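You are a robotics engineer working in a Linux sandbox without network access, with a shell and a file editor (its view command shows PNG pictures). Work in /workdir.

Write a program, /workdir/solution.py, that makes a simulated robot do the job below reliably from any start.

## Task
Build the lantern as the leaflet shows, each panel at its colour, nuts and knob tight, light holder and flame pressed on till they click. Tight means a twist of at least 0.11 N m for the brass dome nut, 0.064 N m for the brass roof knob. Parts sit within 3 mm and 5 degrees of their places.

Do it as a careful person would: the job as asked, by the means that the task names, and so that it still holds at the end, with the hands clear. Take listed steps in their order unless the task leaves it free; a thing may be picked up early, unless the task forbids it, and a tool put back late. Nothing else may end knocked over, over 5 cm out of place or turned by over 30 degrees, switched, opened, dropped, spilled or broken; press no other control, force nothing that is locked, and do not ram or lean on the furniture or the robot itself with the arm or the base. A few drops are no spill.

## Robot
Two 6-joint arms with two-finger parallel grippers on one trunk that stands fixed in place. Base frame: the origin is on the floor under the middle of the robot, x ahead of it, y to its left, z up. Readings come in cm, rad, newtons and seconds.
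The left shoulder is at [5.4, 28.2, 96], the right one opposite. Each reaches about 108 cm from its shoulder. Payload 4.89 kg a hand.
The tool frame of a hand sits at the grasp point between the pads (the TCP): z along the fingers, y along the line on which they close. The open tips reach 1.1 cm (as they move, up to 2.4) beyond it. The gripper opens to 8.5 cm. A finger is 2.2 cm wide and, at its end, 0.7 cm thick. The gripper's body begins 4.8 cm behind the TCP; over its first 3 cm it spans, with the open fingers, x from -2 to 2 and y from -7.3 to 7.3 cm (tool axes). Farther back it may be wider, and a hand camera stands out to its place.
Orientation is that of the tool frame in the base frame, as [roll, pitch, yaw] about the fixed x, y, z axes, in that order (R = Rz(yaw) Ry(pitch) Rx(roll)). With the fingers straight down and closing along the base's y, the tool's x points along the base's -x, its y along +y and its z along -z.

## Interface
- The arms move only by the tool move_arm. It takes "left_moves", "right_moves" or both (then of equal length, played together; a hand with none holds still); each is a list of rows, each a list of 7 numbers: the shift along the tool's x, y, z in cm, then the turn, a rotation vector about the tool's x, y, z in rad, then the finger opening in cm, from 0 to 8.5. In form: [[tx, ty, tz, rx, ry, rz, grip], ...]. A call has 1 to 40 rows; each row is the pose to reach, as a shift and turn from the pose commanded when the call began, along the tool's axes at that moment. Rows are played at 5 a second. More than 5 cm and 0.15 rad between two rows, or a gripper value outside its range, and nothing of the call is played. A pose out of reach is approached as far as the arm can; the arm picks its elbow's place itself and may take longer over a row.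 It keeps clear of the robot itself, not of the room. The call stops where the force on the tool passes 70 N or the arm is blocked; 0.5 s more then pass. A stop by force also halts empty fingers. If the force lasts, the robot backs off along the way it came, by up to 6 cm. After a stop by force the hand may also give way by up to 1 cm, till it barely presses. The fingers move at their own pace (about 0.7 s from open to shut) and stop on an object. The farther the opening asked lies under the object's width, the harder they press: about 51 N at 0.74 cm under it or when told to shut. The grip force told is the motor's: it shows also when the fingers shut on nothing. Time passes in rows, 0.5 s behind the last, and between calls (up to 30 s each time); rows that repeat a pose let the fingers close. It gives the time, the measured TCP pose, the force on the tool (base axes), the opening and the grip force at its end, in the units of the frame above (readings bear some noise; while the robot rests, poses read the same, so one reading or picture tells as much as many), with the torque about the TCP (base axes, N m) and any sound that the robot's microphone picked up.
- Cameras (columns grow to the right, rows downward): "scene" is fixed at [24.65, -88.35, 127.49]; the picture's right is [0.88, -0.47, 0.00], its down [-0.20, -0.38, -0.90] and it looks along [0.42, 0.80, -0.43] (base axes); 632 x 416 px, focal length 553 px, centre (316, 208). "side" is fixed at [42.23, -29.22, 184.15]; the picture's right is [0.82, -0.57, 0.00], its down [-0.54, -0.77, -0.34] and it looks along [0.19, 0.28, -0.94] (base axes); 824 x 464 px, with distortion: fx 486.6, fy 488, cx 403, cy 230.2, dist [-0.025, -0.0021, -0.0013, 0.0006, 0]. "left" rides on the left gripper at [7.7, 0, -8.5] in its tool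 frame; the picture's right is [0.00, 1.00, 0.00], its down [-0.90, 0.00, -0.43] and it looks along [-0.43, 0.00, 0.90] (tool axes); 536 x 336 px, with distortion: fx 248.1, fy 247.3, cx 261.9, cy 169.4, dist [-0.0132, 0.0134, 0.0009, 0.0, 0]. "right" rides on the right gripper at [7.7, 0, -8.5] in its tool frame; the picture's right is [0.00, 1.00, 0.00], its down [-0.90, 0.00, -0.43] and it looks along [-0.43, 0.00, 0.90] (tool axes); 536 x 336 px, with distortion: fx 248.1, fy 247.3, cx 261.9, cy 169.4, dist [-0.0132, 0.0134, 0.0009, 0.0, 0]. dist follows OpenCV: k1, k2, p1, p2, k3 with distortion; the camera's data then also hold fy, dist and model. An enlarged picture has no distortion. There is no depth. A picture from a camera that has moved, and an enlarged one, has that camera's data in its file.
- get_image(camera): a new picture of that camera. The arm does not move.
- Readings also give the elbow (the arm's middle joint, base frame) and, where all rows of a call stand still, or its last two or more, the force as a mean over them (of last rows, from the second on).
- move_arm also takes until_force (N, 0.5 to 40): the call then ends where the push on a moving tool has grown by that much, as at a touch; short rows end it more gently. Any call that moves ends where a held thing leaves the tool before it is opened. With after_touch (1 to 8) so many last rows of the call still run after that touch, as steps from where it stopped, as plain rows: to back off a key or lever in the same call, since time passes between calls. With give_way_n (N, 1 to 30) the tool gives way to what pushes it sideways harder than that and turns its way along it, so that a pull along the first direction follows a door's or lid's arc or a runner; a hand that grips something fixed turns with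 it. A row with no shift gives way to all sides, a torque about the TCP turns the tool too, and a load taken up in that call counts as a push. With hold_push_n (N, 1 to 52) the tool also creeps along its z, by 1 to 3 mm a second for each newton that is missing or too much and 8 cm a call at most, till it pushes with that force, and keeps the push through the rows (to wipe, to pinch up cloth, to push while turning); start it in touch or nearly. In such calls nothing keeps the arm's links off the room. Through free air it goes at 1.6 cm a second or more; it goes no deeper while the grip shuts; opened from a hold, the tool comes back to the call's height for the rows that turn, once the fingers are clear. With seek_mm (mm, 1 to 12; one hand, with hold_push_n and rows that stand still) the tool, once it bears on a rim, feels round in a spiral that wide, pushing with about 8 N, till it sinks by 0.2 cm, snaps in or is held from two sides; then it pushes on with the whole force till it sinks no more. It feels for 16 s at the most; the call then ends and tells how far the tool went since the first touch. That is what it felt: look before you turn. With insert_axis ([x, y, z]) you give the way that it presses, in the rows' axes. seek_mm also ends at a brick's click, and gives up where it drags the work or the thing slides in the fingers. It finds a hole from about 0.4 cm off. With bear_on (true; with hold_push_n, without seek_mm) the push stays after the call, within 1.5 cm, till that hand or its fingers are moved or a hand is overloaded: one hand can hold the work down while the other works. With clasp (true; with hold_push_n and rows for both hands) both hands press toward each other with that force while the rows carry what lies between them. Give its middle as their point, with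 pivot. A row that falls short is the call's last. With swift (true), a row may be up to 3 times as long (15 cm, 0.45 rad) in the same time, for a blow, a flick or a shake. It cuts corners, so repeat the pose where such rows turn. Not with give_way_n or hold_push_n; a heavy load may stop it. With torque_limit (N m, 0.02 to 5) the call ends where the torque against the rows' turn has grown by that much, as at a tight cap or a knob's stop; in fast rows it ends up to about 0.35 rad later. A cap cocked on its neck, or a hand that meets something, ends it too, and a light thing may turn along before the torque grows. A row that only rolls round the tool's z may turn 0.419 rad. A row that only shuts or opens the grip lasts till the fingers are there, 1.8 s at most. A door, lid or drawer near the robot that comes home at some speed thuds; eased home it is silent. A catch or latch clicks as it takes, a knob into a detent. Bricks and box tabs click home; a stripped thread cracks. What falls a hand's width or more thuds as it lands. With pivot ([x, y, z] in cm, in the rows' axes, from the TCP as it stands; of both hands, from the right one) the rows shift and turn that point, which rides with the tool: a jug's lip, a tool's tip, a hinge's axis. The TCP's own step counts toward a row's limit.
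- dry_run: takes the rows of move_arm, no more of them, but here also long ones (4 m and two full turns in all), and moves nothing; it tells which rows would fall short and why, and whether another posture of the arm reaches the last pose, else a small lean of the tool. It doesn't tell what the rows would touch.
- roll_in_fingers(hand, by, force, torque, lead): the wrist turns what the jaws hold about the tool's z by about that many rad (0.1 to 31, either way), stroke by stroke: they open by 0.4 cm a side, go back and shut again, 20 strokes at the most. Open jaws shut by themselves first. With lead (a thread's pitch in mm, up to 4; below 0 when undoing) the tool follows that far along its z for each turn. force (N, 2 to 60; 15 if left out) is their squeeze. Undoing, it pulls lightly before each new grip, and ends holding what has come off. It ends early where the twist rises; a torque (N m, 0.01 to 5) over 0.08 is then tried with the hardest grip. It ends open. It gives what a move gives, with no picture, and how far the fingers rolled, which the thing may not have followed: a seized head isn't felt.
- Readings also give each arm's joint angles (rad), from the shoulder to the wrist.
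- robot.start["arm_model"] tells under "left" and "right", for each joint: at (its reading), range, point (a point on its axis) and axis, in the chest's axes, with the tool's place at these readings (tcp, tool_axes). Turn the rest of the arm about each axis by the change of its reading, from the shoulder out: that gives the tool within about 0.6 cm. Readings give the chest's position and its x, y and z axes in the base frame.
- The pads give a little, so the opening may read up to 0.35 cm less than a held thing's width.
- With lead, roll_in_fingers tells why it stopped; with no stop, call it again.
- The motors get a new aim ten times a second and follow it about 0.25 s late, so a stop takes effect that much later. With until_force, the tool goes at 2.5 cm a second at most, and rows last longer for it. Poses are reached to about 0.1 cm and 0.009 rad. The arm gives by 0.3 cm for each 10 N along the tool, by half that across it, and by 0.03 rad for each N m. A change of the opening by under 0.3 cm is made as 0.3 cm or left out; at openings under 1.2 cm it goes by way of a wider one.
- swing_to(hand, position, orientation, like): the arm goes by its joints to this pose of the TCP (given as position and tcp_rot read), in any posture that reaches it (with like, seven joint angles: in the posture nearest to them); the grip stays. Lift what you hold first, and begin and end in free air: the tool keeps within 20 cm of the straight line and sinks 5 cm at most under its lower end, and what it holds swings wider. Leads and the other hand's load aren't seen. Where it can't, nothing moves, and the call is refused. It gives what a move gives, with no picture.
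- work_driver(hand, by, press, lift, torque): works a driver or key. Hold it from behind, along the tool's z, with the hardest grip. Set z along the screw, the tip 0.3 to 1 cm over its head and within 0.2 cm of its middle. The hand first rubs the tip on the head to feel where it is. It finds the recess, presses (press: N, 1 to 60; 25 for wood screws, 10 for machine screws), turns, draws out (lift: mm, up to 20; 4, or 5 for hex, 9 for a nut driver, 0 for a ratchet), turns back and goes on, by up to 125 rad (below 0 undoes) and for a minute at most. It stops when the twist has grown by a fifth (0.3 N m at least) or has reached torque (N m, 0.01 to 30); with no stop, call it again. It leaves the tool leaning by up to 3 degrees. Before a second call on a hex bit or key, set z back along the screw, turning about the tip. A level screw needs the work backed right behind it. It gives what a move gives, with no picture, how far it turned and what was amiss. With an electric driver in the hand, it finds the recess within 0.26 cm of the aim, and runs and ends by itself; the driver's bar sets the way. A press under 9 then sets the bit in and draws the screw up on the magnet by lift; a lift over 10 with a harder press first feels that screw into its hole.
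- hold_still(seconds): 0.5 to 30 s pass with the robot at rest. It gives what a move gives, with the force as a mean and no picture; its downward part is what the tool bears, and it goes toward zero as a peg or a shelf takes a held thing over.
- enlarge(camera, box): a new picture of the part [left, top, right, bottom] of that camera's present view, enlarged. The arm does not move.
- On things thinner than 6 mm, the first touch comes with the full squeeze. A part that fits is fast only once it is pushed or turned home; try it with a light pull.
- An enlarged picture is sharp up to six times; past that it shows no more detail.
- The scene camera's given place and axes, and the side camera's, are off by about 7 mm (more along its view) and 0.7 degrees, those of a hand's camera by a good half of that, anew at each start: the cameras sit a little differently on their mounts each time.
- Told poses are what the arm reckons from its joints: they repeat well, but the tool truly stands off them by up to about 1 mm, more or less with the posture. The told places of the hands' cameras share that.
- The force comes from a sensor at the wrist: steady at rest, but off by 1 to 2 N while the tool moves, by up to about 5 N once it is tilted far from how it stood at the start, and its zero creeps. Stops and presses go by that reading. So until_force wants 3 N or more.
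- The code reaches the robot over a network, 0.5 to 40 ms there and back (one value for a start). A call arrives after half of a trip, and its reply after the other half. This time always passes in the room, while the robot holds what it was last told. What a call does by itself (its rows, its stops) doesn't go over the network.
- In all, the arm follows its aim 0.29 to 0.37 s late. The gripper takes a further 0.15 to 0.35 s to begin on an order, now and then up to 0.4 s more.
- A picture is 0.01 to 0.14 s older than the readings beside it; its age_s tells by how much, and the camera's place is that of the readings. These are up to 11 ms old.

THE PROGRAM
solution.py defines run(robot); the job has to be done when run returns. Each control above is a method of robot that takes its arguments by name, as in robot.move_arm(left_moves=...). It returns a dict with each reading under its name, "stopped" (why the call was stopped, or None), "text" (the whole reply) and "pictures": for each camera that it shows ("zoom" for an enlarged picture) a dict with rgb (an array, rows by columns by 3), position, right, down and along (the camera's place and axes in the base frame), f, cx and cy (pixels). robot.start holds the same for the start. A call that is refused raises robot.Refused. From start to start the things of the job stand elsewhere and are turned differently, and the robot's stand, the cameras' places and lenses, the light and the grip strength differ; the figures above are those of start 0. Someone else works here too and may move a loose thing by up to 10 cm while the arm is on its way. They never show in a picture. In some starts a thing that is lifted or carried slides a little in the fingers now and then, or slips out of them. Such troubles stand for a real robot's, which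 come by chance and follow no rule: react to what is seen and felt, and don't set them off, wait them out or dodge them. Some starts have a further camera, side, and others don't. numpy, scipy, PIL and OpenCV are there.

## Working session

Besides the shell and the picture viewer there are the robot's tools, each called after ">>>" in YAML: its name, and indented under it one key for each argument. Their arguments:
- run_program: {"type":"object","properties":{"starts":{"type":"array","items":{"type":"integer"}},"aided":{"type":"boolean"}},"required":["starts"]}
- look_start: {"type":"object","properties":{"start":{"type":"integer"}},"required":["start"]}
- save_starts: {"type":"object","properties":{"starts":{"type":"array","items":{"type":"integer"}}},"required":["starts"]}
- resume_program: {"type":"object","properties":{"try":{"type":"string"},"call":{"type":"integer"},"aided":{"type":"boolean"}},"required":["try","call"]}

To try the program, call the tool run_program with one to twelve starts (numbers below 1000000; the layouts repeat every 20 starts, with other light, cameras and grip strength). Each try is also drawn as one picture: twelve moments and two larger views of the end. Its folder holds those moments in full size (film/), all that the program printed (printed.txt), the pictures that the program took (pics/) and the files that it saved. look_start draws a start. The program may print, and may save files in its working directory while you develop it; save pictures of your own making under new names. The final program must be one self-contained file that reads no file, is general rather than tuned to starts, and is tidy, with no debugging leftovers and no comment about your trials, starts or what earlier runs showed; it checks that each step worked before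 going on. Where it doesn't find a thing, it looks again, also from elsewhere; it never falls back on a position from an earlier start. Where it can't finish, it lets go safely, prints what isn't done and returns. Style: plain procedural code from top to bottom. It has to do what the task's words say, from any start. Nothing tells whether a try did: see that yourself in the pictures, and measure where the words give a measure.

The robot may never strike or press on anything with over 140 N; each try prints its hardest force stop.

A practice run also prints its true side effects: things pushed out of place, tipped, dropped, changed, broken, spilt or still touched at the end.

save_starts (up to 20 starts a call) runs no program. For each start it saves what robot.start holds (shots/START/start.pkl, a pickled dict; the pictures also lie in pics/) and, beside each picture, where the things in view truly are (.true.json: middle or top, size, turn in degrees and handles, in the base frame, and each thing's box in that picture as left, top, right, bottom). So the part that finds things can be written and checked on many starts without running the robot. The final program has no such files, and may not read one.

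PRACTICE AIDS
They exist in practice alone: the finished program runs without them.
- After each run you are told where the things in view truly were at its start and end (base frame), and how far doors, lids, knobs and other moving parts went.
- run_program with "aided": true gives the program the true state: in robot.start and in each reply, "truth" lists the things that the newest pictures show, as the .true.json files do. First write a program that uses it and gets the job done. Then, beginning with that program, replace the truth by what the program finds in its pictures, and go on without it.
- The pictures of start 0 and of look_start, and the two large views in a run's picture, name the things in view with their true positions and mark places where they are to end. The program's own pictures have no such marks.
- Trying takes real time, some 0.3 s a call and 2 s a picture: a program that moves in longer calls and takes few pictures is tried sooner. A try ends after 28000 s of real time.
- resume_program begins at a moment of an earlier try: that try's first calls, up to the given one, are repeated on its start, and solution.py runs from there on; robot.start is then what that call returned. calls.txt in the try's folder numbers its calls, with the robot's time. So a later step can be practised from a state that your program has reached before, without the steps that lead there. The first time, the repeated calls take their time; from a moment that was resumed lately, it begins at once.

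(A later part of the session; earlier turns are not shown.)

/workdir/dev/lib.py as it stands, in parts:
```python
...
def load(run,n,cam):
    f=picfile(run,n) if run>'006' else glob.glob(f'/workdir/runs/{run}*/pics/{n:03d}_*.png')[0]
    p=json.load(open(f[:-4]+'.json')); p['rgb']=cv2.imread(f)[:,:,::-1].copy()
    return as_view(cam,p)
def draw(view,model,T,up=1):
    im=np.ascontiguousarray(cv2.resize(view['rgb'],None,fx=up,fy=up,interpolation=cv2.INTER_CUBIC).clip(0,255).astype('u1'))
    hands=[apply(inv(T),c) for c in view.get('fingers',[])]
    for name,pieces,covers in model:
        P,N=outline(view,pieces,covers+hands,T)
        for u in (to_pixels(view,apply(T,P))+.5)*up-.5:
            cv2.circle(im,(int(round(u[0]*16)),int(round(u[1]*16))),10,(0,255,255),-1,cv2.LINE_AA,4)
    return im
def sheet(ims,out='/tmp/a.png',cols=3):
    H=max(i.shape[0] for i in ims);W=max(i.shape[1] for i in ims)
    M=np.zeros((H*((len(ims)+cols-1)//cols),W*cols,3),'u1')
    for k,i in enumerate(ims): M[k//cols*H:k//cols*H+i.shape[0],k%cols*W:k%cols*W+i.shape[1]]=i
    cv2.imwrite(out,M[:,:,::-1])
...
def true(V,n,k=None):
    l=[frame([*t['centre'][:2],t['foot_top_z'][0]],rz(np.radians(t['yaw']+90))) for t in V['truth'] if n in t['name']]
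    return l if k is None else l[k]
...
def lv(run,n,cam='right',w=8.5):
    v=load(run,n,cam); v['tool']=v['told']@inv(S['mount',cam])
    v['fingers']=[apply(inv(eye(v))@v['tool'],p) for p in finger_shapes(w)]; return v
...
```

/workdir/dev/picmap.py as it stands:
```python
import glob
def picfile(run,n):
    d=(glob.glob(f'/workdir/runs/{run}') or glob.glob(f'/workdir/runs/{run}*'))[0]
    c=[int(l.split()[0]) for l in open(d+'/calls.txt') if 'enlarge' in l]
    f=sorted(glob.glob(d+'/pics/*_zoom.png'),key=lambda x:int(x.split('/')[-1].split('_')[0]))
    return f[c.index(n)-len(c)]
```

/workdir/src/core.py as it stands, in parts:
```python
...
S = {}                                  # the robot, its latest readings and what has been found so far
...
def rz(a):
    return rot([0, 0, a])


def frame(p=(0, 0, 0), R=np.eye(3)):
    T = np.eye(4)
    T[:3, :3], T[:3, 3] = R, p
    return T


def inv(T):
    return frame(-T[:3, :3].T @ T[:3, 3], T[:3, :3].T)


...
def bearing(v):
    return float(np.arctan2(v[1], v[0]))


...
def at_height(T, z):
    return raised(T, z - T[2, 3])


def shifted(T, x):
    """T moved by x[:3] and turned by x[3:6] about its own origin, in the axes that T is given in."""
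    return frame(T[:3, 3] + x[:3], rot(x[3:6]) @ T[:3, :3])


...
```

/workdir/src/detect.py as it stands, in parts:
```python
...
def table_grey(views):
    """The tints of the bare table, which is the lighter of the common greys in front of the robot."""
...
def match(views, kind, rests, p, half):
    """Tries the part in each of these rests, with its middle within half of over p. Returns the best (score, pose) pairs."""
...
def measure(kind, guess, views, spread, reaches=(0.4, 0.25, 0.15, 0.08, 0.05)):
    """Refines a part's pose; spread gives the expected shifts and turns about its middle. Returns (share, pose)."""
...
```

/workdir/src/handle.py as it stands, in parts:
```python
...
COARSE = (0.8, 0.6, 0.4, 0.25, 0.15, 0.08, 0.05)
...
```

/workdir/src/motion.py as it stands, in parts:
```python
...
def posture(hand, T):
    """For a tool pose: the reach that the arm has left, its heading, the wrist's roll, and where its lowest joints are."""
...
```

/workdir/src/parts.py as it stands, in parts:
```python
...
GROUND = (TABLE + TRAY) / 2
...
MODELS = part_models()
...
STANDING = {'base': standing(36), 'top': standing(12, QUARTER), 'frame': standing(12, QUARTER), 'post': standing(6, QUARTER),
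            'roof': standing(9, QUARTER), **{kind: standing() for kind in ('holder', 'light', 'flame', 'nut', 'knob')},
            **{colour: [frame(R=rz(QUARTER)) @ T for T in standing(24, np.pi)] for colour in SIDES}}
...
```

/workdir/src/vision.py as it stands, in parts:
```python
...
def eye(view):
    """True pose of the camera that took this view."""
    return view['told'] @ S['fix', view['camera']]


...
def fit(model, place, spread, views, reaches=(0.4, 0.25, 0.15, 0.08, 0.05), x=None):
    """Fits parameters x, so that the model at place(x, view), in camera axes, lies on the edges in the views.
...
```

```bash
cd /workdir && cat > dev/pics.py <<'EOF'
import sys,glob,os,cv2,numpy as np
W=int(os.environ.get('W',400));C=int(os.environ.get('C',4))
ims=[]
for a in sys.argv[1:]:
    run,r=a.split(':')
    d='/workdir/runs/'+run
    rows=[l.split() for l in open(d+'/calls.txt') if 'enlarge' in l]
    c=[int(x[0]) for x in rows]
    f=sorted(glob.glob(d+'/pics/*_zoom.png'),key=lambda x:int(x.split('/')[-1].split('_')[0]))
    for rr in r.split(','):
        lo,hi=(map(int,rr.split('-')) if '-' in rr else (int(rr),int(rr)))
        for i,n in enumerate(c):
            if lo<=n<=hi:
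                im=cv2.imread(f[i-len(c)]); h,w=im.shape[:2]
                im=cv2.resize(im,(W,int(h*W/w)),interpolation=cv2.INTER_AREA)
                cv2.putText(im,f'{n} {rows[i][1]}s',(3,14),0,0.5,(0,255,255),1)
                ims.append(im)
H=max(i.shape[0] for i in ims)
M=np.zeros((H*((len(ims)+C-1)//C),W*C,3),'u1')
for k,i in enumerate(ims): M[k//C*H:k//C*H+i.shape[0],k%C*W:k%C*W+W]=i
cv2.imwrite(os.environ.get('O','/tmp/a.png'),M); print(len(ims))
EOF
cat runs/031_start104/printed.txt | head -5; W=320 python3 dev/pics.py 031_start103:49-87 ; W=320 O=/tmp/b.png python3 dev/pics.py 031_start104:49-125; cat src/core.py src/motion.py
```

```text
Trying again at 111 s, as the holder slipped out of the fingers.
Trying again at 208 s, as the holder does not click home.
Trying again at 259 s, as the holder does not click home.
Trying again at 317 s, as the holder does not click home.
Trying again at 368 s, as the holder does not click home.
14
16
"""Builds the printed lantern. Lengths are in cm, angles in rad, poses are 4 x 4 matrices in the base frame."""
from itertools import product

import cv2
import numpy as np
from scipy.spatial.transform import Rotation

QUARTER = np.pi / 2
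UP = np.array([0.0, 0.0, 1.0])
S = {}                                  # the robot, its latest readings and what has been found so far


class Trouble(Exception):
    """A step went wrong; it may be tried again."""


# ---------------------------------------------------------------- geometry

def vec(*a):
    return np.array(a, float)


def norm(v):
    return float(np.linalg.norm(v))


def unit(v):
    return np.asarray(v, float) / norm(v)


def wrap(a, period=2 * np.pi):
    return (a + period / 2) % period - period / 2


def rot(v):
    return cv2.Rodrigues(np.array(v, float))[0]


def rotvec(R):
    return Rotation.from_matrix(R).as_rotvec()


def rz(a):
    return rot([0, 0, a])


def frame(p=(0, 0, 0), R=np.eye(3)):
    T = np.eye(4)
    T[:3, :3], T[:3, 3] = R, p
    return T


def inv(T):
    return frame(-T[:3, :3].T @ T[:3, 3], T[:3, :3].T)


def apply(T, p):
    return np.asarray(p, float) @ T[:3, :3].T + T[:3, 3]


def bearing(v):
    return float(np.arctan2(v[1], v[0]))


def level(a):
    return vec(np.cos(a), np.sin(a), 0)


def flatten(T):
    return frame(T[:3, 3], rz(bearing(T[:3, 0])))


def raised(T, dz):
    return frame(T[:3, 3] + dz * UP, T[:3, :3])


def at_height(T, z):
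    return raised(T, z - T[2, 3])


def shifted(T, x):
    """T moved by x[:3] and turned by x[3:6] about its own origin, in the axes that T is given in."""
    return frame(T[:3, 3] + x[:3], rot(x[3:6]) @ T[:3, :3])


def down(p, yaw=0.0, lean=0.0):
    """Tool pose with the fingers down and the camera facing along yaw; lean tips the fingers that way."""
    return frame(p, rz(yaw) @ np.diag([-1.0, 1.0, -1.0]) @ rot([0, -lean, 0]))


def box(x, y, z):
    """Corners of a box; each side is a range or a half-width."""
    sides = [s if np.ndim(s) else (-s, s) for s in (x, y, z)]
    return np.array([[a, b, c] for a in sides[0] for b in sides[1] for c in sides[2]], float)


def lathe(profile, at=(0, 0), sides=32):
    """Vertices of a round body from its (radius, height) pairs."""
    a = np.arange(sides) * 2 * np.pi / sides
    return np.concatenate([np.c_[at[0] + r * np.cos(a), at[1] + r * np.sin(a), np.full(sides, z)] for r, z in profile])


# ---------------------------------------------------------------- the arms

OTHER = {'left': 'right', 'right': 'left'}
ARM_SPAN, WRIST_SIDE, WRIST_OFFSET, HAND_LENGTH, ROLL_LIMIT = 81.7, 13.4, 10.0, 24.2, 2.97


def note(reply):
    S['now'] = reply
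    S['clicked'] = S['clicked'] or 'snap' in reply['text']
    return reply


def tcp(hand):
    now = S['now']
    return frame(now[hand + '_position'], Rotation.from_euler('xyz', now[hand + '_tcp_rot']).as_matrix())


def opening(hand):
    return S['now'][hand + '_gripper_width']


def force(hand):
    return vec(*S['now'][hand + '_force'])


def tip_reach(width):
    """How far the fingertips stand beyond the TCP at this opening."""
    return float(np.interp(width, (0, 1.5, 3, 4, 5, 6, 7, 8.5), (2.36, 2.40, 2.31, 2.22, 2.08, 1.87, 1.6, 1.06)))


def finger_shapes(width):
    """Convex pieces, in tool axes, that cover both fingers."""
    tip, y = tip_reach(width), width / 2
    pad = box(1.15, (y, y + 0.9), (tip - 3.9, tip + 0.05))
    link = np.r_[box(1.8, (y, y + 3.0), (tip - 4.5, tip - 3.6)), box(1.9, (0.5, 7.0), (-8, -7))]
    return [piece * (1, side, 1) for piece in (pad, link) for side in (1, -1)]


def posture(hand, T):
    """For a tool pose: the reach that the arm has left, its heading, the wrist's roll, and where its lowest joints are."""
    side = 1 if hand == 'right' else -1
    wrist = T[:3, 3] - HAND_LENGTH * T[:3, 2] - S['shoulder', hand]
    heading = bearing(wrist) - side * np.arcsin(min(1.0, WRIST_SIDE / norm(wrist[:2])))
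    across = level(heading + QUARTER)
    axis = np.cross(T[:3, 2], across)
    joint = wrist - WRIST_OFFSET * unit(axis)
    inward, back = side * T[:3, 2] @ across, max(0.0, -T[:3, 2] @ level(heading))
    sound = inward < 0.85 and np.hypot(min(0.0, inward) / 0.6, back / 0.75) < 1      # beyond this the wrist may flip over
    slack = ARM_SPAN - np.hypot(joint @ level(heading), joint[2]) if sound else -10.0
    roll = np.arctan2(-axis @ T[:3, 1], -axis @ T[:3, 0])
    return slack, heading, roll, S['shoulder', hand] + [joint, joint - side * WRIST_SIDE * across]


def reachable(hand, *poses, spare=0.3):
    return all(slack > spare and abs(roll) < ROLL_LIMIT for slack, _, roll, _ in (posture(hand, T) for T in poses))


def swing_and_yaw(T):
    axis = np.cross(-UP, T[:3, 2])
    swing = axis * np.arctan2(norm(axis), -T[2, 2]) / max(norm(axis), 1e-9)
    return swing, bearing(-rot(-swing) @ T[:3, 0])


def between(hand, A, B, step, turn):
    """Poses along the straight way from A to B; the wrist rolls the way round that its joint allows."""
    (swing_a, yaw_a), (swing_b, yaw_b) = swing_and_yaw(A), swing_and_yaw(B)
    allowed = sum(posture(hand, B)[1:3]) - sum(posture(hand, A)[1:3])
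    spin = allowed + wrap(yaw_b - yaw_a - allowed)
    n = int(np.ceil(max(1.0, norm(B[:3, 3] - A[:3, 3]) / step, (abs(spin) + norm(swing_b - swing_a)) / turn)))
    return [frame(A[:3, 3] + t * (B[:3, 3] - A[:3, 3]),
                  rot(swing_a + t * (swing_b - swing_a)) @ down((0, 0, 0), yaw_a + t * spin)[:3, :3])
            for t in np.arange(1, n + 1) / n]


def play(hand, poses, **options):
    """One move_arm call through these poses. Keeps track of the pose that is commanded afterwards."""
    start = S['aim', hand]
    steps = [inv(start) @ T for T in poses]
    rows = [[float(x) for x in (*D[:3, 3], *rotvec(D[:3, :3]), S['grip', hand])] for D in steps]
    reply = note(S['robot'].move_arm(**{hand + '_moves': rows}, **options))
    now, aim = tcp(hand), poses[-1]
    way = aim[:3, 3] - start[:3, 3]
    if reply['stopped'] and norm(way) > 1e-3:
        aim = frame(start[:3, 3] + unit(way) * ((now[:3, 3] - start[:3, 3]) @ unit(way)), aim[:3, :3])
    if norm(now[:3, 3] - aim[:3, 3]) > (0.15 if norm(force(hand)) < 2.5 and not options else 0.6):
        aim = frame(now[:3, 3], aim[:3, :3])
    S['aim', hand] = now if norm(rotvec(now[:3, :3].T @ aim[:3, :3])) > 0.04 else aim
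    if 'left the tool' in (reply['stopped'] or ''):
        S['aim', hand] = now
        loser = OTHER[hand] if OTHER[hand] + ' hand' in reply['stopped'] else hand
        if S['held', loser]:
            raise Trouble('the %s slipped out of the fingers' % part_with(loser))
        return play(hand, poses[int(np.argmin([norm((T - now)[:3, 3]) for T in poses])):], **options)     # it was only touched
    return reply


def part_with(hand):
    """Notes that the load has left the hand, and where. Returns its name."""
    kind, H = S['held', hand]
    S['held', hand], S['last'] = None, tcp(hand) @ H
    return kind


def go(hand, *targets, grip=None, step=4.0, wary=False):
    """Moves through free air, by straight lines, from target to target. A wary hand goes slowly and stops at a touch."""
    if grip is not None:
        S['grip', hand] = grip
    poses = [S['aim', hand]]
    for T in targets:
        poses += between(hand, poses[-1], T, min(step, 2.5) if S['held', hand] else step, 0.14) + [T]
    poses = poses[1:]
    while poses:
        turned = [norm(rotvec(S['aim', hand][:3, :3].T @ T[:3, :3])) > 2.9 for T in poses[:40]]
        n = turned.index(True) if any(turned) else len(turned)
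        reply = play(hand, poses[:n], until_force=10.0) if wary else play(hand, poses[:n])
        if reply['stopped']:
            raise Trouble('the %s hand was stopped on its way: %s' % (hand, reply['stopped']))
        poses = poses[n:]
    if norm(tcp(hand)[:3, 3] - targets[-1][:3, 3]) > 0.5:
        play(hand, between(hand, S['aim', hand], targets[-1], 2.0, 0.14)[:39] + [targets[-1]])
    if norm(tcp(hand)[:3, 3] - targets[-1][:3, 3]) > 1.5:
        raise Trouble('the %s hand did not get where it was sent' % hand)


def begin(robot):
    S.clear()
    S.update(robot=robot, built=[], done=[], things={}, around=[], last=None, tried=[], attempt=0, clicked=False)
    start = note(robot.start)
    for hand in OTHER:
        S['aim', hand], S['grip', hand], S['held', hand] = tcp(hand), 8.5, None
        S['shoulder', hand] = vec(*start['chest position']) + start['arm_model'][hand]['point'][0]
        S['lens', hand] = as_view(hand, start['pictures'][hand])
        S['mount', hand] = inv(tcp(hand)) @ S['lens', hand]['told']
        S['fix', hand] = np.eye(4)
```

View /tmp/a.png

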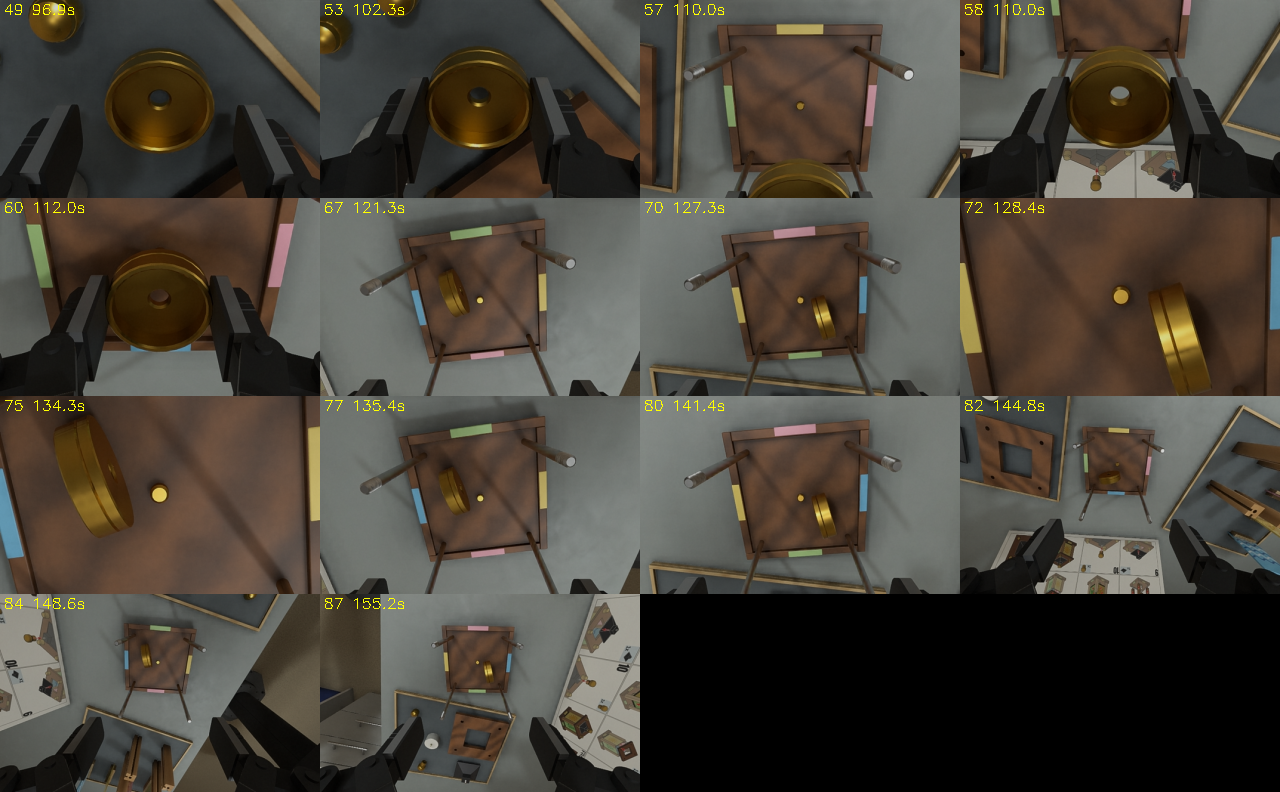

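View /tmp/b.png

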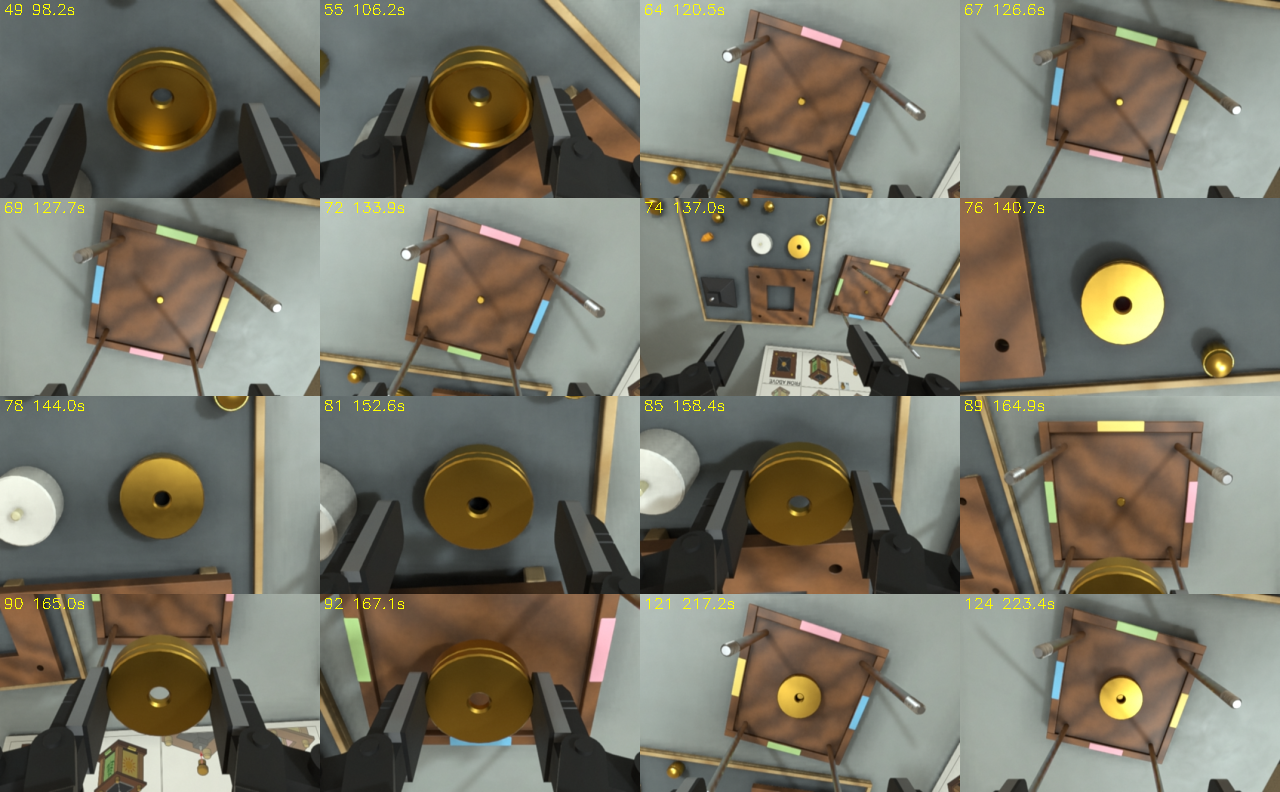

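```bash
cd /workdir && awk '$2>2290 && $2<2700 && $4=="enlarge" {printf "%s:%s ", $1,$2}' runs/031_start106/calls.txt; echo; sed -n 1,3p runs/031_start106/calls.txt; a=$(awk '$2>2300 && $4=="enlarge" {print $1; exit}' runs/031_start106/calls.txt); b=$(awk '$2>2680 {print $1; exit}' runs/031_start106/calls.txt); W=320 python3 dev/pics.py 031_start106:$a-$b; cat runs/031_start107/printed.txt
```

```text
1072:2316.6 1075:2322.7 1077:2323.9 1080:2329.9 1082:2333.4 1084:2337.6 1086:2340.8 1087:2341.2 1091:2345.0 1096:2352.3 1100:2360.4 1101:2360.4 1103:2361.5 1212:2493.6 1215:2499.6 1216:2499.7 1219:2504.3 1220:2504.4 1222:2505.4 1334:2641.1 1337:2647.2 1338:2647.2 1341:2652.1 1342:2652.2 1344:2653.2 
1 2.5 s move_arm
2 4.2 s move_arm
3 4.2 s enlarge
25
Trying again at 2269 s, as the roof slipped out of the fingers.
Trying again at 2455 s, as the roof does not go in.
The lantern is built.
```

View /tmp/a.png

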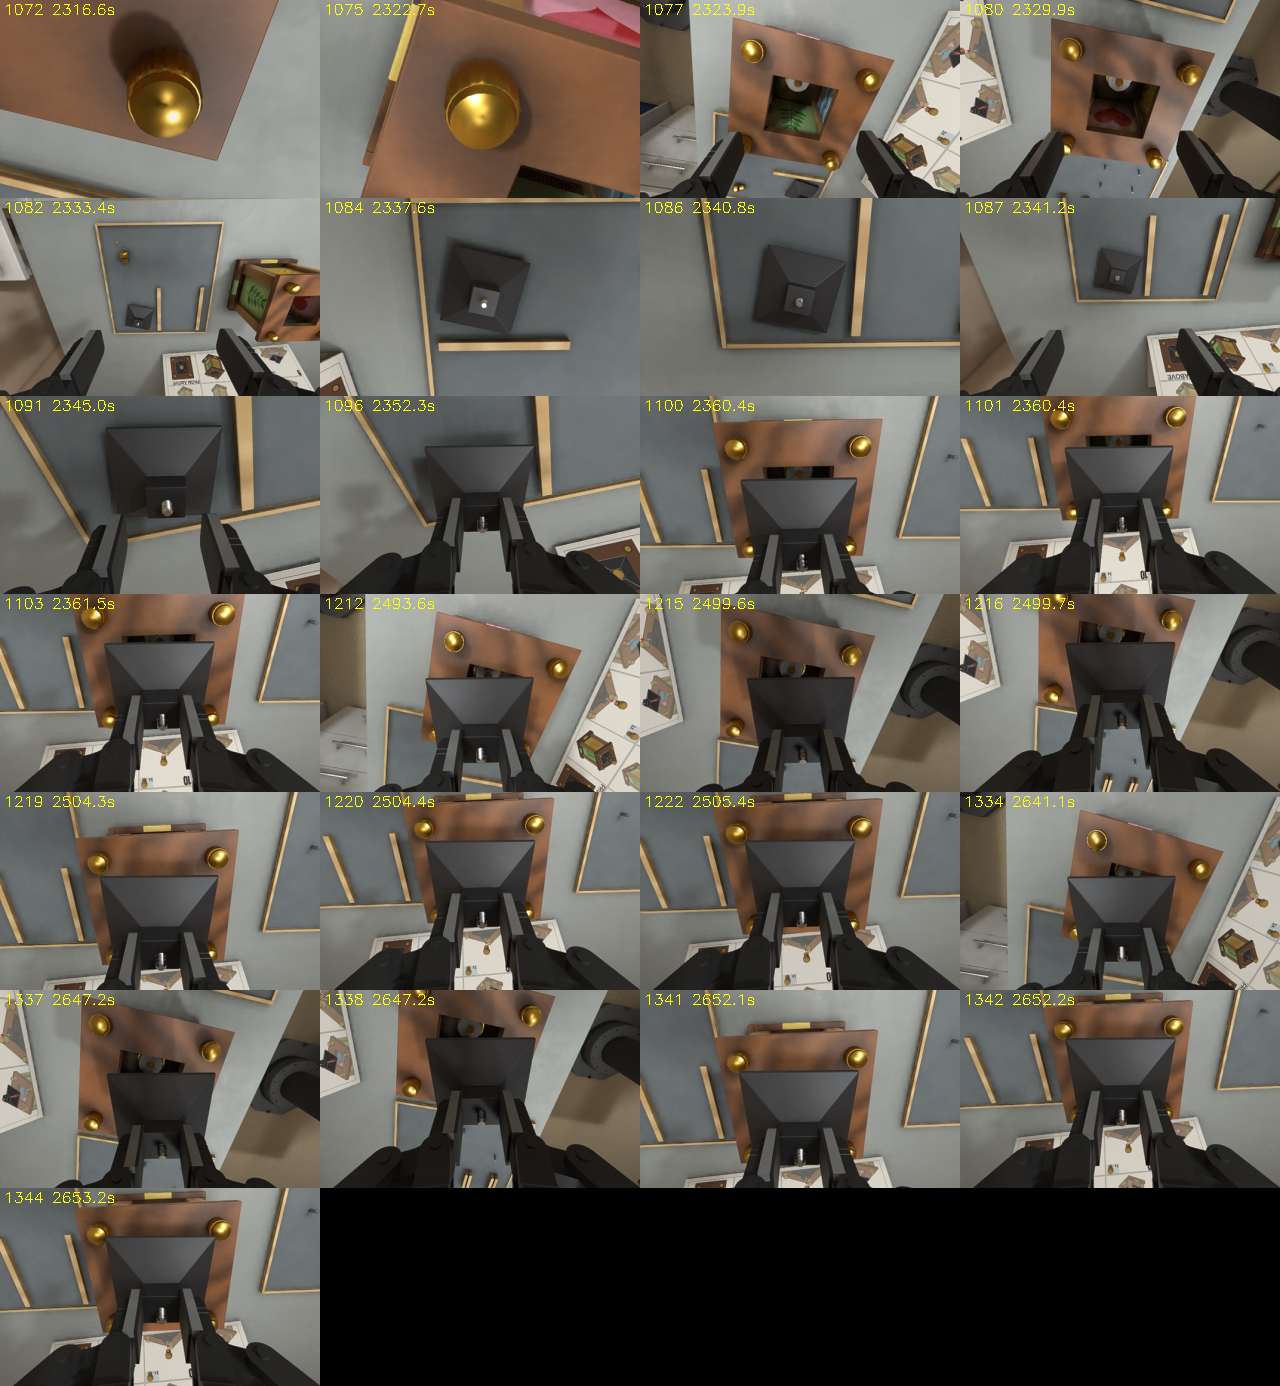

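```bash
cd /workdir && cat src/vision.py && cat > /tmp/r1.py <<'EOF'
exec(open('/workdir/dev/lib.py').read())
run='031_start106'
st=json.load(open(f'/workdir/runs/{run}/pics/000_right.json'))
M=frame((7.7,0,-8.5),np.array([[0,1,0],[-0.9031,0,-0.4294],[-0.4294,0,0.9031]]).T)
S['mount','right']=M
c=[(int(l.split()[0]),l.split()[1]) for l in open(f'/workdir/runs/{run}/calls.txt') if 'enlarge' in l]
for (n,t),(n2,_) in zip(c,c[1:]):
    if n>1070 and n2-n>60:
        v=lv(run,n); T=v['tool']
        print(n,t,n2-n,T[:3,3].round(2),np.degrees(bearing(-T[:3,0])).round(2),np.degrees(T[:2,2]).round(2),round(posture('right',T)[0],2) if ('shoulder','right') in S else '')
EOF
python3 /tmp/r1.py
```

```text
# ---------------------------------------------------------------- pictures and outline fitting

def as_view(camera, picture):
    axes = np.array([picture['right'], picture['down'], picture['along']], float).T
    told = frame(picture['position'], Rotation.from_matrix(axes).as_matrix())
    return {'camera': camera, 'told': told, 'f': picture['f'], 'centre': vec(picture['cx'], picture['cy']) - 0.5,
            'rgb': np.asarray(picture['rgb'], np.float32)}


def look(hand, target=None, radius=None, past_load=True):
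    """A picture from a hand's camera: all of its view, or enlarged to show this radius round the target."""
    lens = S['lens', hand]
    height, width = lens['rgb'].shape[:2]
    window = [0, 0, width, height]
    if target is not None:
        q = apply(inv(tcp(hand) @ S['mount', hand] @ S['fix', hand]), target)
        half = np.clip(radius * lens['f'] / max(q[2], 1.0), height / 12, height / 2) * vec(width / height, 1)
        middle = np.clip(to_pixels(lens, q), half, (width, height) - half)
        window = [int(round(c)) for c in (*(middle - half), *(middle + half))]
    view = as_view(hand, S['robot'].enlarge(camera=hand, box=window)['pictures']['zoom'])
    view['tool'] = view['told'] @ inv(S['mount', hand])
    hiding = finger_shapes(opening(hand))
    if past_load and S['held', hand]:
        kind, H = S['held', hand]
        hiding += [apply(H, piece) for piece in pieces_of(kind)]
    view['fingers'] = [apply(inv(eye(view)) @ view['tool'], piece) for piece in hiding]
    return view


def eye(view):
    """True pose of the camera that took this view."""
    return view['told'] @ S['fix', view['camera']]


def to_pixels(view, q):
    return q[..., :2] / np.maximum(q[..., 2:], 0.5) * view['f'] + view['centre']


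def project(view, p):
    return to_pixels(view, apply(inv(eye(view)), p))


def on_level(view, uv, z):
    """Where the rays through these pixels meet the level plane at height z."""
    E = eye(view)
    xy = (np.asarray(uv, float) - view['centre']) / view['f']
    ray = np.concatenate([xy, np.ones_like(xy[..., :1])], -1) @ E[:3, :3].T
    return E[:3, 3] + ray * ((z - E[2, 3]) / np.minimum(ray[..., 2:], -1e-3))


HUES = {'wood': (44, 14, 0.11), 'orange': (65, 5, 0.3), 'brass': (75, 11, 0.22), 'yellow': (76, 12, 0.15),
        'green': (115, 28, 0.1), 'pink': (-5, 18, 0.1), 'blue': (-155, 35, 0.08)}     # hue, its spread, least strength


def ramp(x, low, high):
    return np.clip((x - low) / (high - low), 0, 1)


def tints(view):
    """Log brightness and two log colour ratios of each pixel."""
    r, g, b = cv2.split(np.log(cv2.GaussianBlur(view['rgb'], (0, 0), 0.8) + 10))
    return cv2.merge([(r + g + b) / 3, r - g, g - b])


def likeness(view, surface):
    """Two pictures: one in which this kind of surface is higher than its surroundings, and where the colour suits it."""
    if surface not in view:
        light, u, v = cv2.split(tints(view) - S['grey', view['camera']])
        colour = np.hypot(u, v)
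        if surface in ('white', 'black'):
            view[surface] = 1.2 * light if surface == 'white' else -2.0 * light - 4 * np.maximum(u + v - 0.2, 0), ramp(colour, 0.3, 0.15)
        else:
            hue, width, faint = HUES[surface]
            off = np.abs(wrap(np.degrees(np.arctan2(v, u)) - hue, 360))
            bright = ramp(light + (2 * u + v) / 3, -0.55, -0.2) if surface == 'orange' else 1.0
            suits = ramp(colour, faint, 2 * faint) * ramp(off, width + min(width, 7), width) * bright
            view[surface] = suits, suits
    return view[surface]


def channel(view, surface):
    """A picture in which the edges of this kind of surface show as steps."""
    if 'edges' not in view:
        r, g, b = cv2.split(cv2.GaussianBlur(view['rgb'], (0, 0), 0.8))
        light = 0.5 * np.log((r + g + b) / 3 + 12)
        warm, gold = (r - b) / (r + b + 16), (g - b) / (g + b + 16)
        view['edges'] = {'black': -light - np.maximum(warm - 0.15, 0), 'hole': -light, 'wood': warm, 'brass': gold, 'orange': gold,
                         'any': cv2.merge([light, warm, gold])}
    return view['edges'].get(surface, view['edges']['any'])


def sample(image, uv):
    uv = np.asarray(uv, np.float32)
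    return cv2.remap(image, uv[..., 0], uv[..., 1], cv2.INTER_LINEAR, borderMode=cv2.BORDER_REPLICATE)


def hull(uv):
    return cv2.convexHull(uv.astype(np.float32), returnPoints=False)[:, 0]


def inside(polygon, uv, margin):
    edge = np.roll(polygon, -1, 0) - polygon
    normal = np.c_[edge[:, 1], -edge[:, 0]] / (np.linalg.norm(edge, axis=1)[:, None] + 1e-9)
    return (uv @ normal.T - (polygon * normal).sum(1)).max(1) < margin


def outline(view, pieces, covers, T, spacing=4.0):
    """Points, in the part's frame, along the visible outline of convex pieces, with their outward picture normals."""
    def polygon(vertices):
        uv = to_pixels(view, apply(T, vertices))
        order = hull(uv)
        return vertices[order], uv[order], apply(T, vertices[order])[:, 2]

    shapes = [polygon(p) for p in pieces]
    masks = [polygon(p)[1] for p in covers]
    height, width = view['rgb'].shape[:2]
    points, normals = [np.zeros((0, 3))], [np.zeros((0, 2))]
    for i, (P, uv, depth) in enumerate(shapes):
        edge = np.roll(uv, -1, 0) - uv
        length = np.linalg.norm(edge, axis=1) + 1e-9
        end = np.cumsum(length)
        s = np.arange(spacing / 2, end[-1], max(spacing, end[-1] / 300))
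        k = np.searchsorted(end, s)
        t = (1 - (end[k] - s) / length[k])[:, None]
        j = (k + 1) % len(P)
        at = uv[k] + t * edge[k]
        t = t * depth[k, None] / (t * depth[k, None] + (1 - t) * depth[j, None])
        keep = (at > 4).all(1) & (at < (width - 5, height - 5)).all(1)
        for other in masks + [shape[1] for n, shape in enumerate(shapes) if n != i]:
            keep &= ~inside(other, at, 2.0)
        points.append((P[k] + t * (P[j] - P[k]))[keep])
        normals.append((np.c_[edge[k, 1], -edge[k, 0]] / length[k, None])[keep])
    return np.concatenate(points), np.concatenate(normals)


def edge_profiles(view, name, uv, normals, reach):
    """Strength of the step from inside to outside, at each offset along each normal."""
    stride = max(1.0, reach / 14)
    t = np.arange(-np.ceil(reach / stride) - 2, np.ceil(reach / stride) + 3) * stride
    line = uv[:, None] + normals[:, None] * t[None, :, None]
    side = 1.3 * normals[:, None, ::-1] * (1, -1)
    value = sum(sample(channel(view, name), line + k * side) for k in (-1, 0, 1)) / 3
    step = (value[:, :-4] + 2 * value[:, 1:-3] - 2 * value[:, 3:-1] - value[:, 4:]) / 3
    return t[2:-2], np.linalg.norm(step, axis=2) if step.ndim == 3 else step


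def edge_offsets(view, name, uv, normals, reach):
    t, step = edge_profiles(view, name, uv, normals, reach)
    k = np.argmax((np.maximum(step, 0) ** 0.7 * np.exp(-(t / reach) ** 2))[:, 1:-1], 1) + 1
    rows = np.arange(len(k))
    for _ in range(2):
        k = np.clip(k + np.argmax([step[rows, k + d] for d in (-1, 0, 1)], 0) - 1, 1, len(t) - 2)
    a, b, c = (step[rows, k + d] for d in (-1, 0, 1))
    peak = (b >= a) & (b >= c)
    return t[k] + np.clip((a - c) / (2 * np.minimum(a - 2 * b + c, -1e-6)), -0.5, 0.5) * (t[1] - t[0]), b * peak


def fit(model, place, spread, views, reaches=(0.4, 0.25, 0.15, 0.08, 0.05), x=None):
    """Fits parameters x, so that the model at place(x, view), in camera axes, lies on the edges in the views.

    spread is how far each parameter is expected from zero. Returns x and the share of the outline that lies on an edge.
    """
    spread = np.asarray(spread, float)
    x = np.zeros(len(spread)) if x is None else np.array(x, float)
    share = 0.0
    for reach in reaches:
        J, miss, weight, tolerance = [], [], [], []
        for view in views:
            T = place(x, view)
            nudged = [place(x + 1e-4 * e, view) for e in np.eye(len(x))]
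            hands = [apply(inv(T), cover) for cover in view.get('fingers', [])]
            for name, pieces, covers in model:
                P, N = outline(view, pieces, covers + hands, T)
                if len(P) < 3:
                    continue
                q = apply(T, P)
                uv = to_pixels(view, q)
                scale = view['f'] / np.median(q[:, 2])
                offset, strength = edge_offsets(view, name, uv, N, max(3.0, reach * scale))
                J.append(np.stack([((to_pixels(view, apply(M, P)) - uv) * N).sum(1) / 1e-4 for M in nudged], 1) / scale)
                miss.append(offset / scale)
                weight.append(np.clip((strength - 0.02) / 0.08, 0, 1))
                tolerance.append(np.full(len(P), max(0.025, 1.2 / scale)))
        if not J:
            return x, 0.0
        J, miss, weight, tolerance = map(np.concatenate, (J, miss, weight, tolerance))
        dx = np.zeros(len(x))
        for width in np.geomspace(reach, reach / 5, 6):
            w = weight / (1 + ((miss - J @ dx) / np.maximum(width, tolerance / 2)) ** 2) ** 2 / (2 * tolerance) ** 2
            dx = np.linalg.solve(J.T @ (J * w[:, None]) + np.diag(spread ** -2.0), J.T @ (w * miss) - x / spread ** 2)
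        x = x + dx
        share = float(np.mean((np.abs(miss - J @ dx) < tolerance) * np.minimum(1, 3 * weight)))
    return x, share
1103 2361.5 109 [ 79.59 -12.43  96.94] -0.67 [-0.41 -0.27] 
1222 2505.4 112 [ 79.53 -12.5   97.06] -1.9 [-0.14 -0.33] 
1344 2653.2 113 [ 79.19 -12.57  97.12] -2.82 [-0.09 -0.27] 
1500 2856.7 138 [ 79.71 -12.57  96.97] -1.51 [-0.38 -0.09] 
1648 3035.9 122 [ 79.67 -12.46  96.91] -1.04 [-0.36  0.  ] 
1780 3198.4 121 [ 79.73 -12.53  96.93] -1.2 [-0.32 -0.17] 
1943 3414.4 116 [ 79.76 -12.52  96.79] -1.42 [-0.35  0.01] 
2069 3570.6 120 [ 79.67 -12.6   96.85] -1.19 [-0.55 -0.18] 
2199 3731.5 143 [ 79.61 -12.6   96.92] -1.39 [-0.4   0.02] 
2384 3969.0 90 [ 79.74 -12.47  96.86] -1.16 [-0.36  0.01] 
2484 4100.4 87 [ 79.66 -12.59  96.92] -0.97 [-0.02 -0.42] 
2580 4228.4 124 [ 79.63 -12.63  96.91] -0.95 [ 0.29 -0.51] 
2745 4446.6 121 [ 79.7  -12.47  96.91] -1.49 [-0.94 -0.07] 
2876 4608.7 113 [ 79.64 -12.53  96.91] -1.18 [-0.81 -0.54] 
2999 4763.3 134 [ 79.71 -12.54  96.97] -1.33 [-0.56 -0.21] 
3175 4992.0 135 [ 79.57 -12.37  96.88] 0.37 [-0.5  -0.24] 
```

```bash
cd /workdir && cat > /tmp/r1.py <<'EOF'
exec(open('/workdir/dev/lib.py').read())
run='031_start106'
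S['built']=[]
a,b=load(run,1077,'right'),load(run,1080,'right')
print(a['told'],b['told'])
st=json.load(open(f'/workdir/runs/{run}/pics/000_right.json')); print(st)
for x in (79.5,80.5,81.5):
    print(x,*measure('frame',frame((x,-12.6,74+13.8),rz(-0.03)),[a,b],(0.3, 0.3, 0.15, 0.01, 0.01, 0.03)))
EOF
python3 /tmp/r1.py; python3 - <<'EOF'
import json,glob
for s in (6,):
    for f in glob.glob(f'/workdir/shots/{s}/pics/*scene.true.json')+glob.glob(f'/workdir/shots/{s}/*scene.true.json'):
        t=json.load(open(f)); 
        print([x for x in (t if isinstance(t,list) else t.get('things',t)) if 'base' in str(x)][:1])
EOF
```

```text
[[  0.968   0.228   0.108  77.56 ]
 [  0.252  -0.872  -0.419  -4.93 ]
 [ -0.001   0.433  -0.902 102.83 ]
 [  0.      0.      0.      1.   ]] [[ -0.978  -0.192  -0.088  81.11 ]
 [ -0.211   0.885   0.415 -19.83 ]
 [ -0.002   0.424  -0.905 102.91 ]
 [  0.      0.      0.      1.   ]]
{'position': [52.75, -31.17, 115.39], 'right': [-0.0002, 1.0, 0.0006], 'down': [0.9032, -0.0, 0.4292], 'along': [0.4292, 0.0005, -0.9032], 'f': 248.1, 'cx': 261.9, 'cy': 169.4, 'fy': 247.3, 'dist': [-0.0132, 0.0134, 0.0009, 0.0, 0], 'model': 'radial', 'age_s': 0.103}
79.5 0.10363474488258362 [[  0.999   0.04    0.     79.608]
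 [ -0.04    0.999   0.001 -12.595]
 [ -0.     -0.001   1.     87.856]
 [  0.      0.      0.      1.   ]]
80.5 0.09563072770833969 [[  1.      0.028   0.     80.453]
 [ -0.028   1.      0.    -12.535]
 [ -0.     -0.      1.     87.794]
 [  0.      0.      0.      1.   ]]
81.5 0.07422421872615814 [[  0.999   0.041  -0.     81.463]
 [ -0.041   0.999  -0.001 -12.526]
 [  0.      0.001   1.     87.805]
 [  0.      0.      0.      1.   ]]
[{'name': 'lantern base', 'centre': [81.0, -12.5, 81.9], 'size': [14.0, 14.0, 15.7], 'yaw': -90.0, 'tilt': 0, 'foot_top_z': [74.0, 89.7], 'box': [315, 158, 417, 273]}]
```

```bash
cd /workdir && cat >> dev/lib.py <<'EOF'
def recal(run,hand='right',first=None,kind='base',guess=None):
    """redo the camera calibration of a run offline"""
    c=[int(l.split()[0]) for l in open(f'/workdir/runs/{run}/calls.txt') if 'enlarge' in l]
    S['mount',hand]=frame((7.7,0,-8.5),np.array([[0,1,0],[-0.9031,0,-0.4294],[-0.4294,0,0.9031]]).T)
    S.setdefault('built',[]);S.setdefault('things',{});S.setdefault('done',[])
    S['fix',hand]=np.eye(4)
    i=c.index(first) if first else 0
    v=lv(run,c[i],hand); S['grey',hand]=table_grey([v])
    views=[lv(run,n,hand) for n in c[i+1:i+7]]
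    target=views[-1]['tool'][:3,3]*(1,1,0)+(0,0,GROUND)
    start=at_height(match(views[-1:],kind,STANDING[kind],target,2.0)[0][1],GROUND)
    x, share = fit(MODELS[kind], lambda x, view: inv(view['told'] @ shifted(np.eye(4), x)) @ shifted(start, np.r_[x[6:9], 0, 0, x[9]]),
                       [0.4] * 3 + [0.01] * 3 + [1.0, 1.0, 0.4, 0.15], views, (1.4, 1.2, 1.0, 0.8, 0.6, 0.4, 0.25, 0.15, 0.1, 0.06))
    S['fix',hand]=shifted(np.eye(4),x); S['base']=shifted(start, np.r_[x[6:9], 0, 0, x[9]])
    S['leaflet']=S['base'][:3,3]+(14.5,0,0)
    return share
EOF
cat > /tmp/r1.py <<'EOF'
exec(open('/workdir/dev/lib.py').read())
run='031_start106'
print(recal(run),S['base'][:3,3],S['fix','right'][:3,3])
ims=[]
FIRM=(0.3, 0.3, 0.15, 0.01, 0.01, 0.03);COARSE = (0.8, 0.6, 0.4, 0.25, 0.15, 0.08, 0.05)
for p in ((1077,1080),(1212,1215),(1334,1337)):
    V=[lv(run,n,w=8.5 if n<1100 else 2.3) for n in p]
    best=max((measure('frame',frame((x,-12.6,74+13.8),rz(-0.03)),V,FIRM,COARSE) for x in (79.4,80.5,81.5)),key=lambda m:m[0])
    print(p,round(best[0],2),best[1][:3,3],np.degrees(bearing(best[1][:3,0])))
    ims+=[draw(v,MODELS['frame'],best[1]) for v in V]
for n in (1103,1222,1344):
    v=lv(run,n,w=2.3)
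    H=frame((0,0,2.35+2.9),np.diag([-1.,1,-1]))
    s,T=measure('roof',v['tool']@H,[v],(0.05,0.05,0.1,0.01,0.01,0.02),COARSE); print(n,s,T[:3,3],(inv(v['tool'])@T)[:3,3])
    ims.append(draw(v,MODELS['roof'],T))
sheet([cv2.resize(i,None,fx=.8,fy=.8) for i in ims])
EOF
python3 /tmp/r1.py
```

```text
0.8364661931991577 [ 80.924 -12.513  74.008] [-0.188 -0.083  1.08 ]
(1077, 1080) 0.63 [ 79.447 -12.527  87.756] 0.671227355867242
(1212, 1215) 0.56 [ 80.826 -12.504  87.721] 0.7024077608030151
(1334, 1337) 0.53 [ 80.955 -12.607  87.736] -0.43409660320989213
1103 0.28346458077430725 [ 79.52  -12.466  91.641] [ 0.031 -0.011  5.296]
1222 0.5669291615486145 [ 79.479 -12.542  91.75 ] [ 0.042 -0.009  5.312]
1344 0.5722103118896484 [ 79.135 -12.583  91.793] [0.045 0.009 5.328]
```

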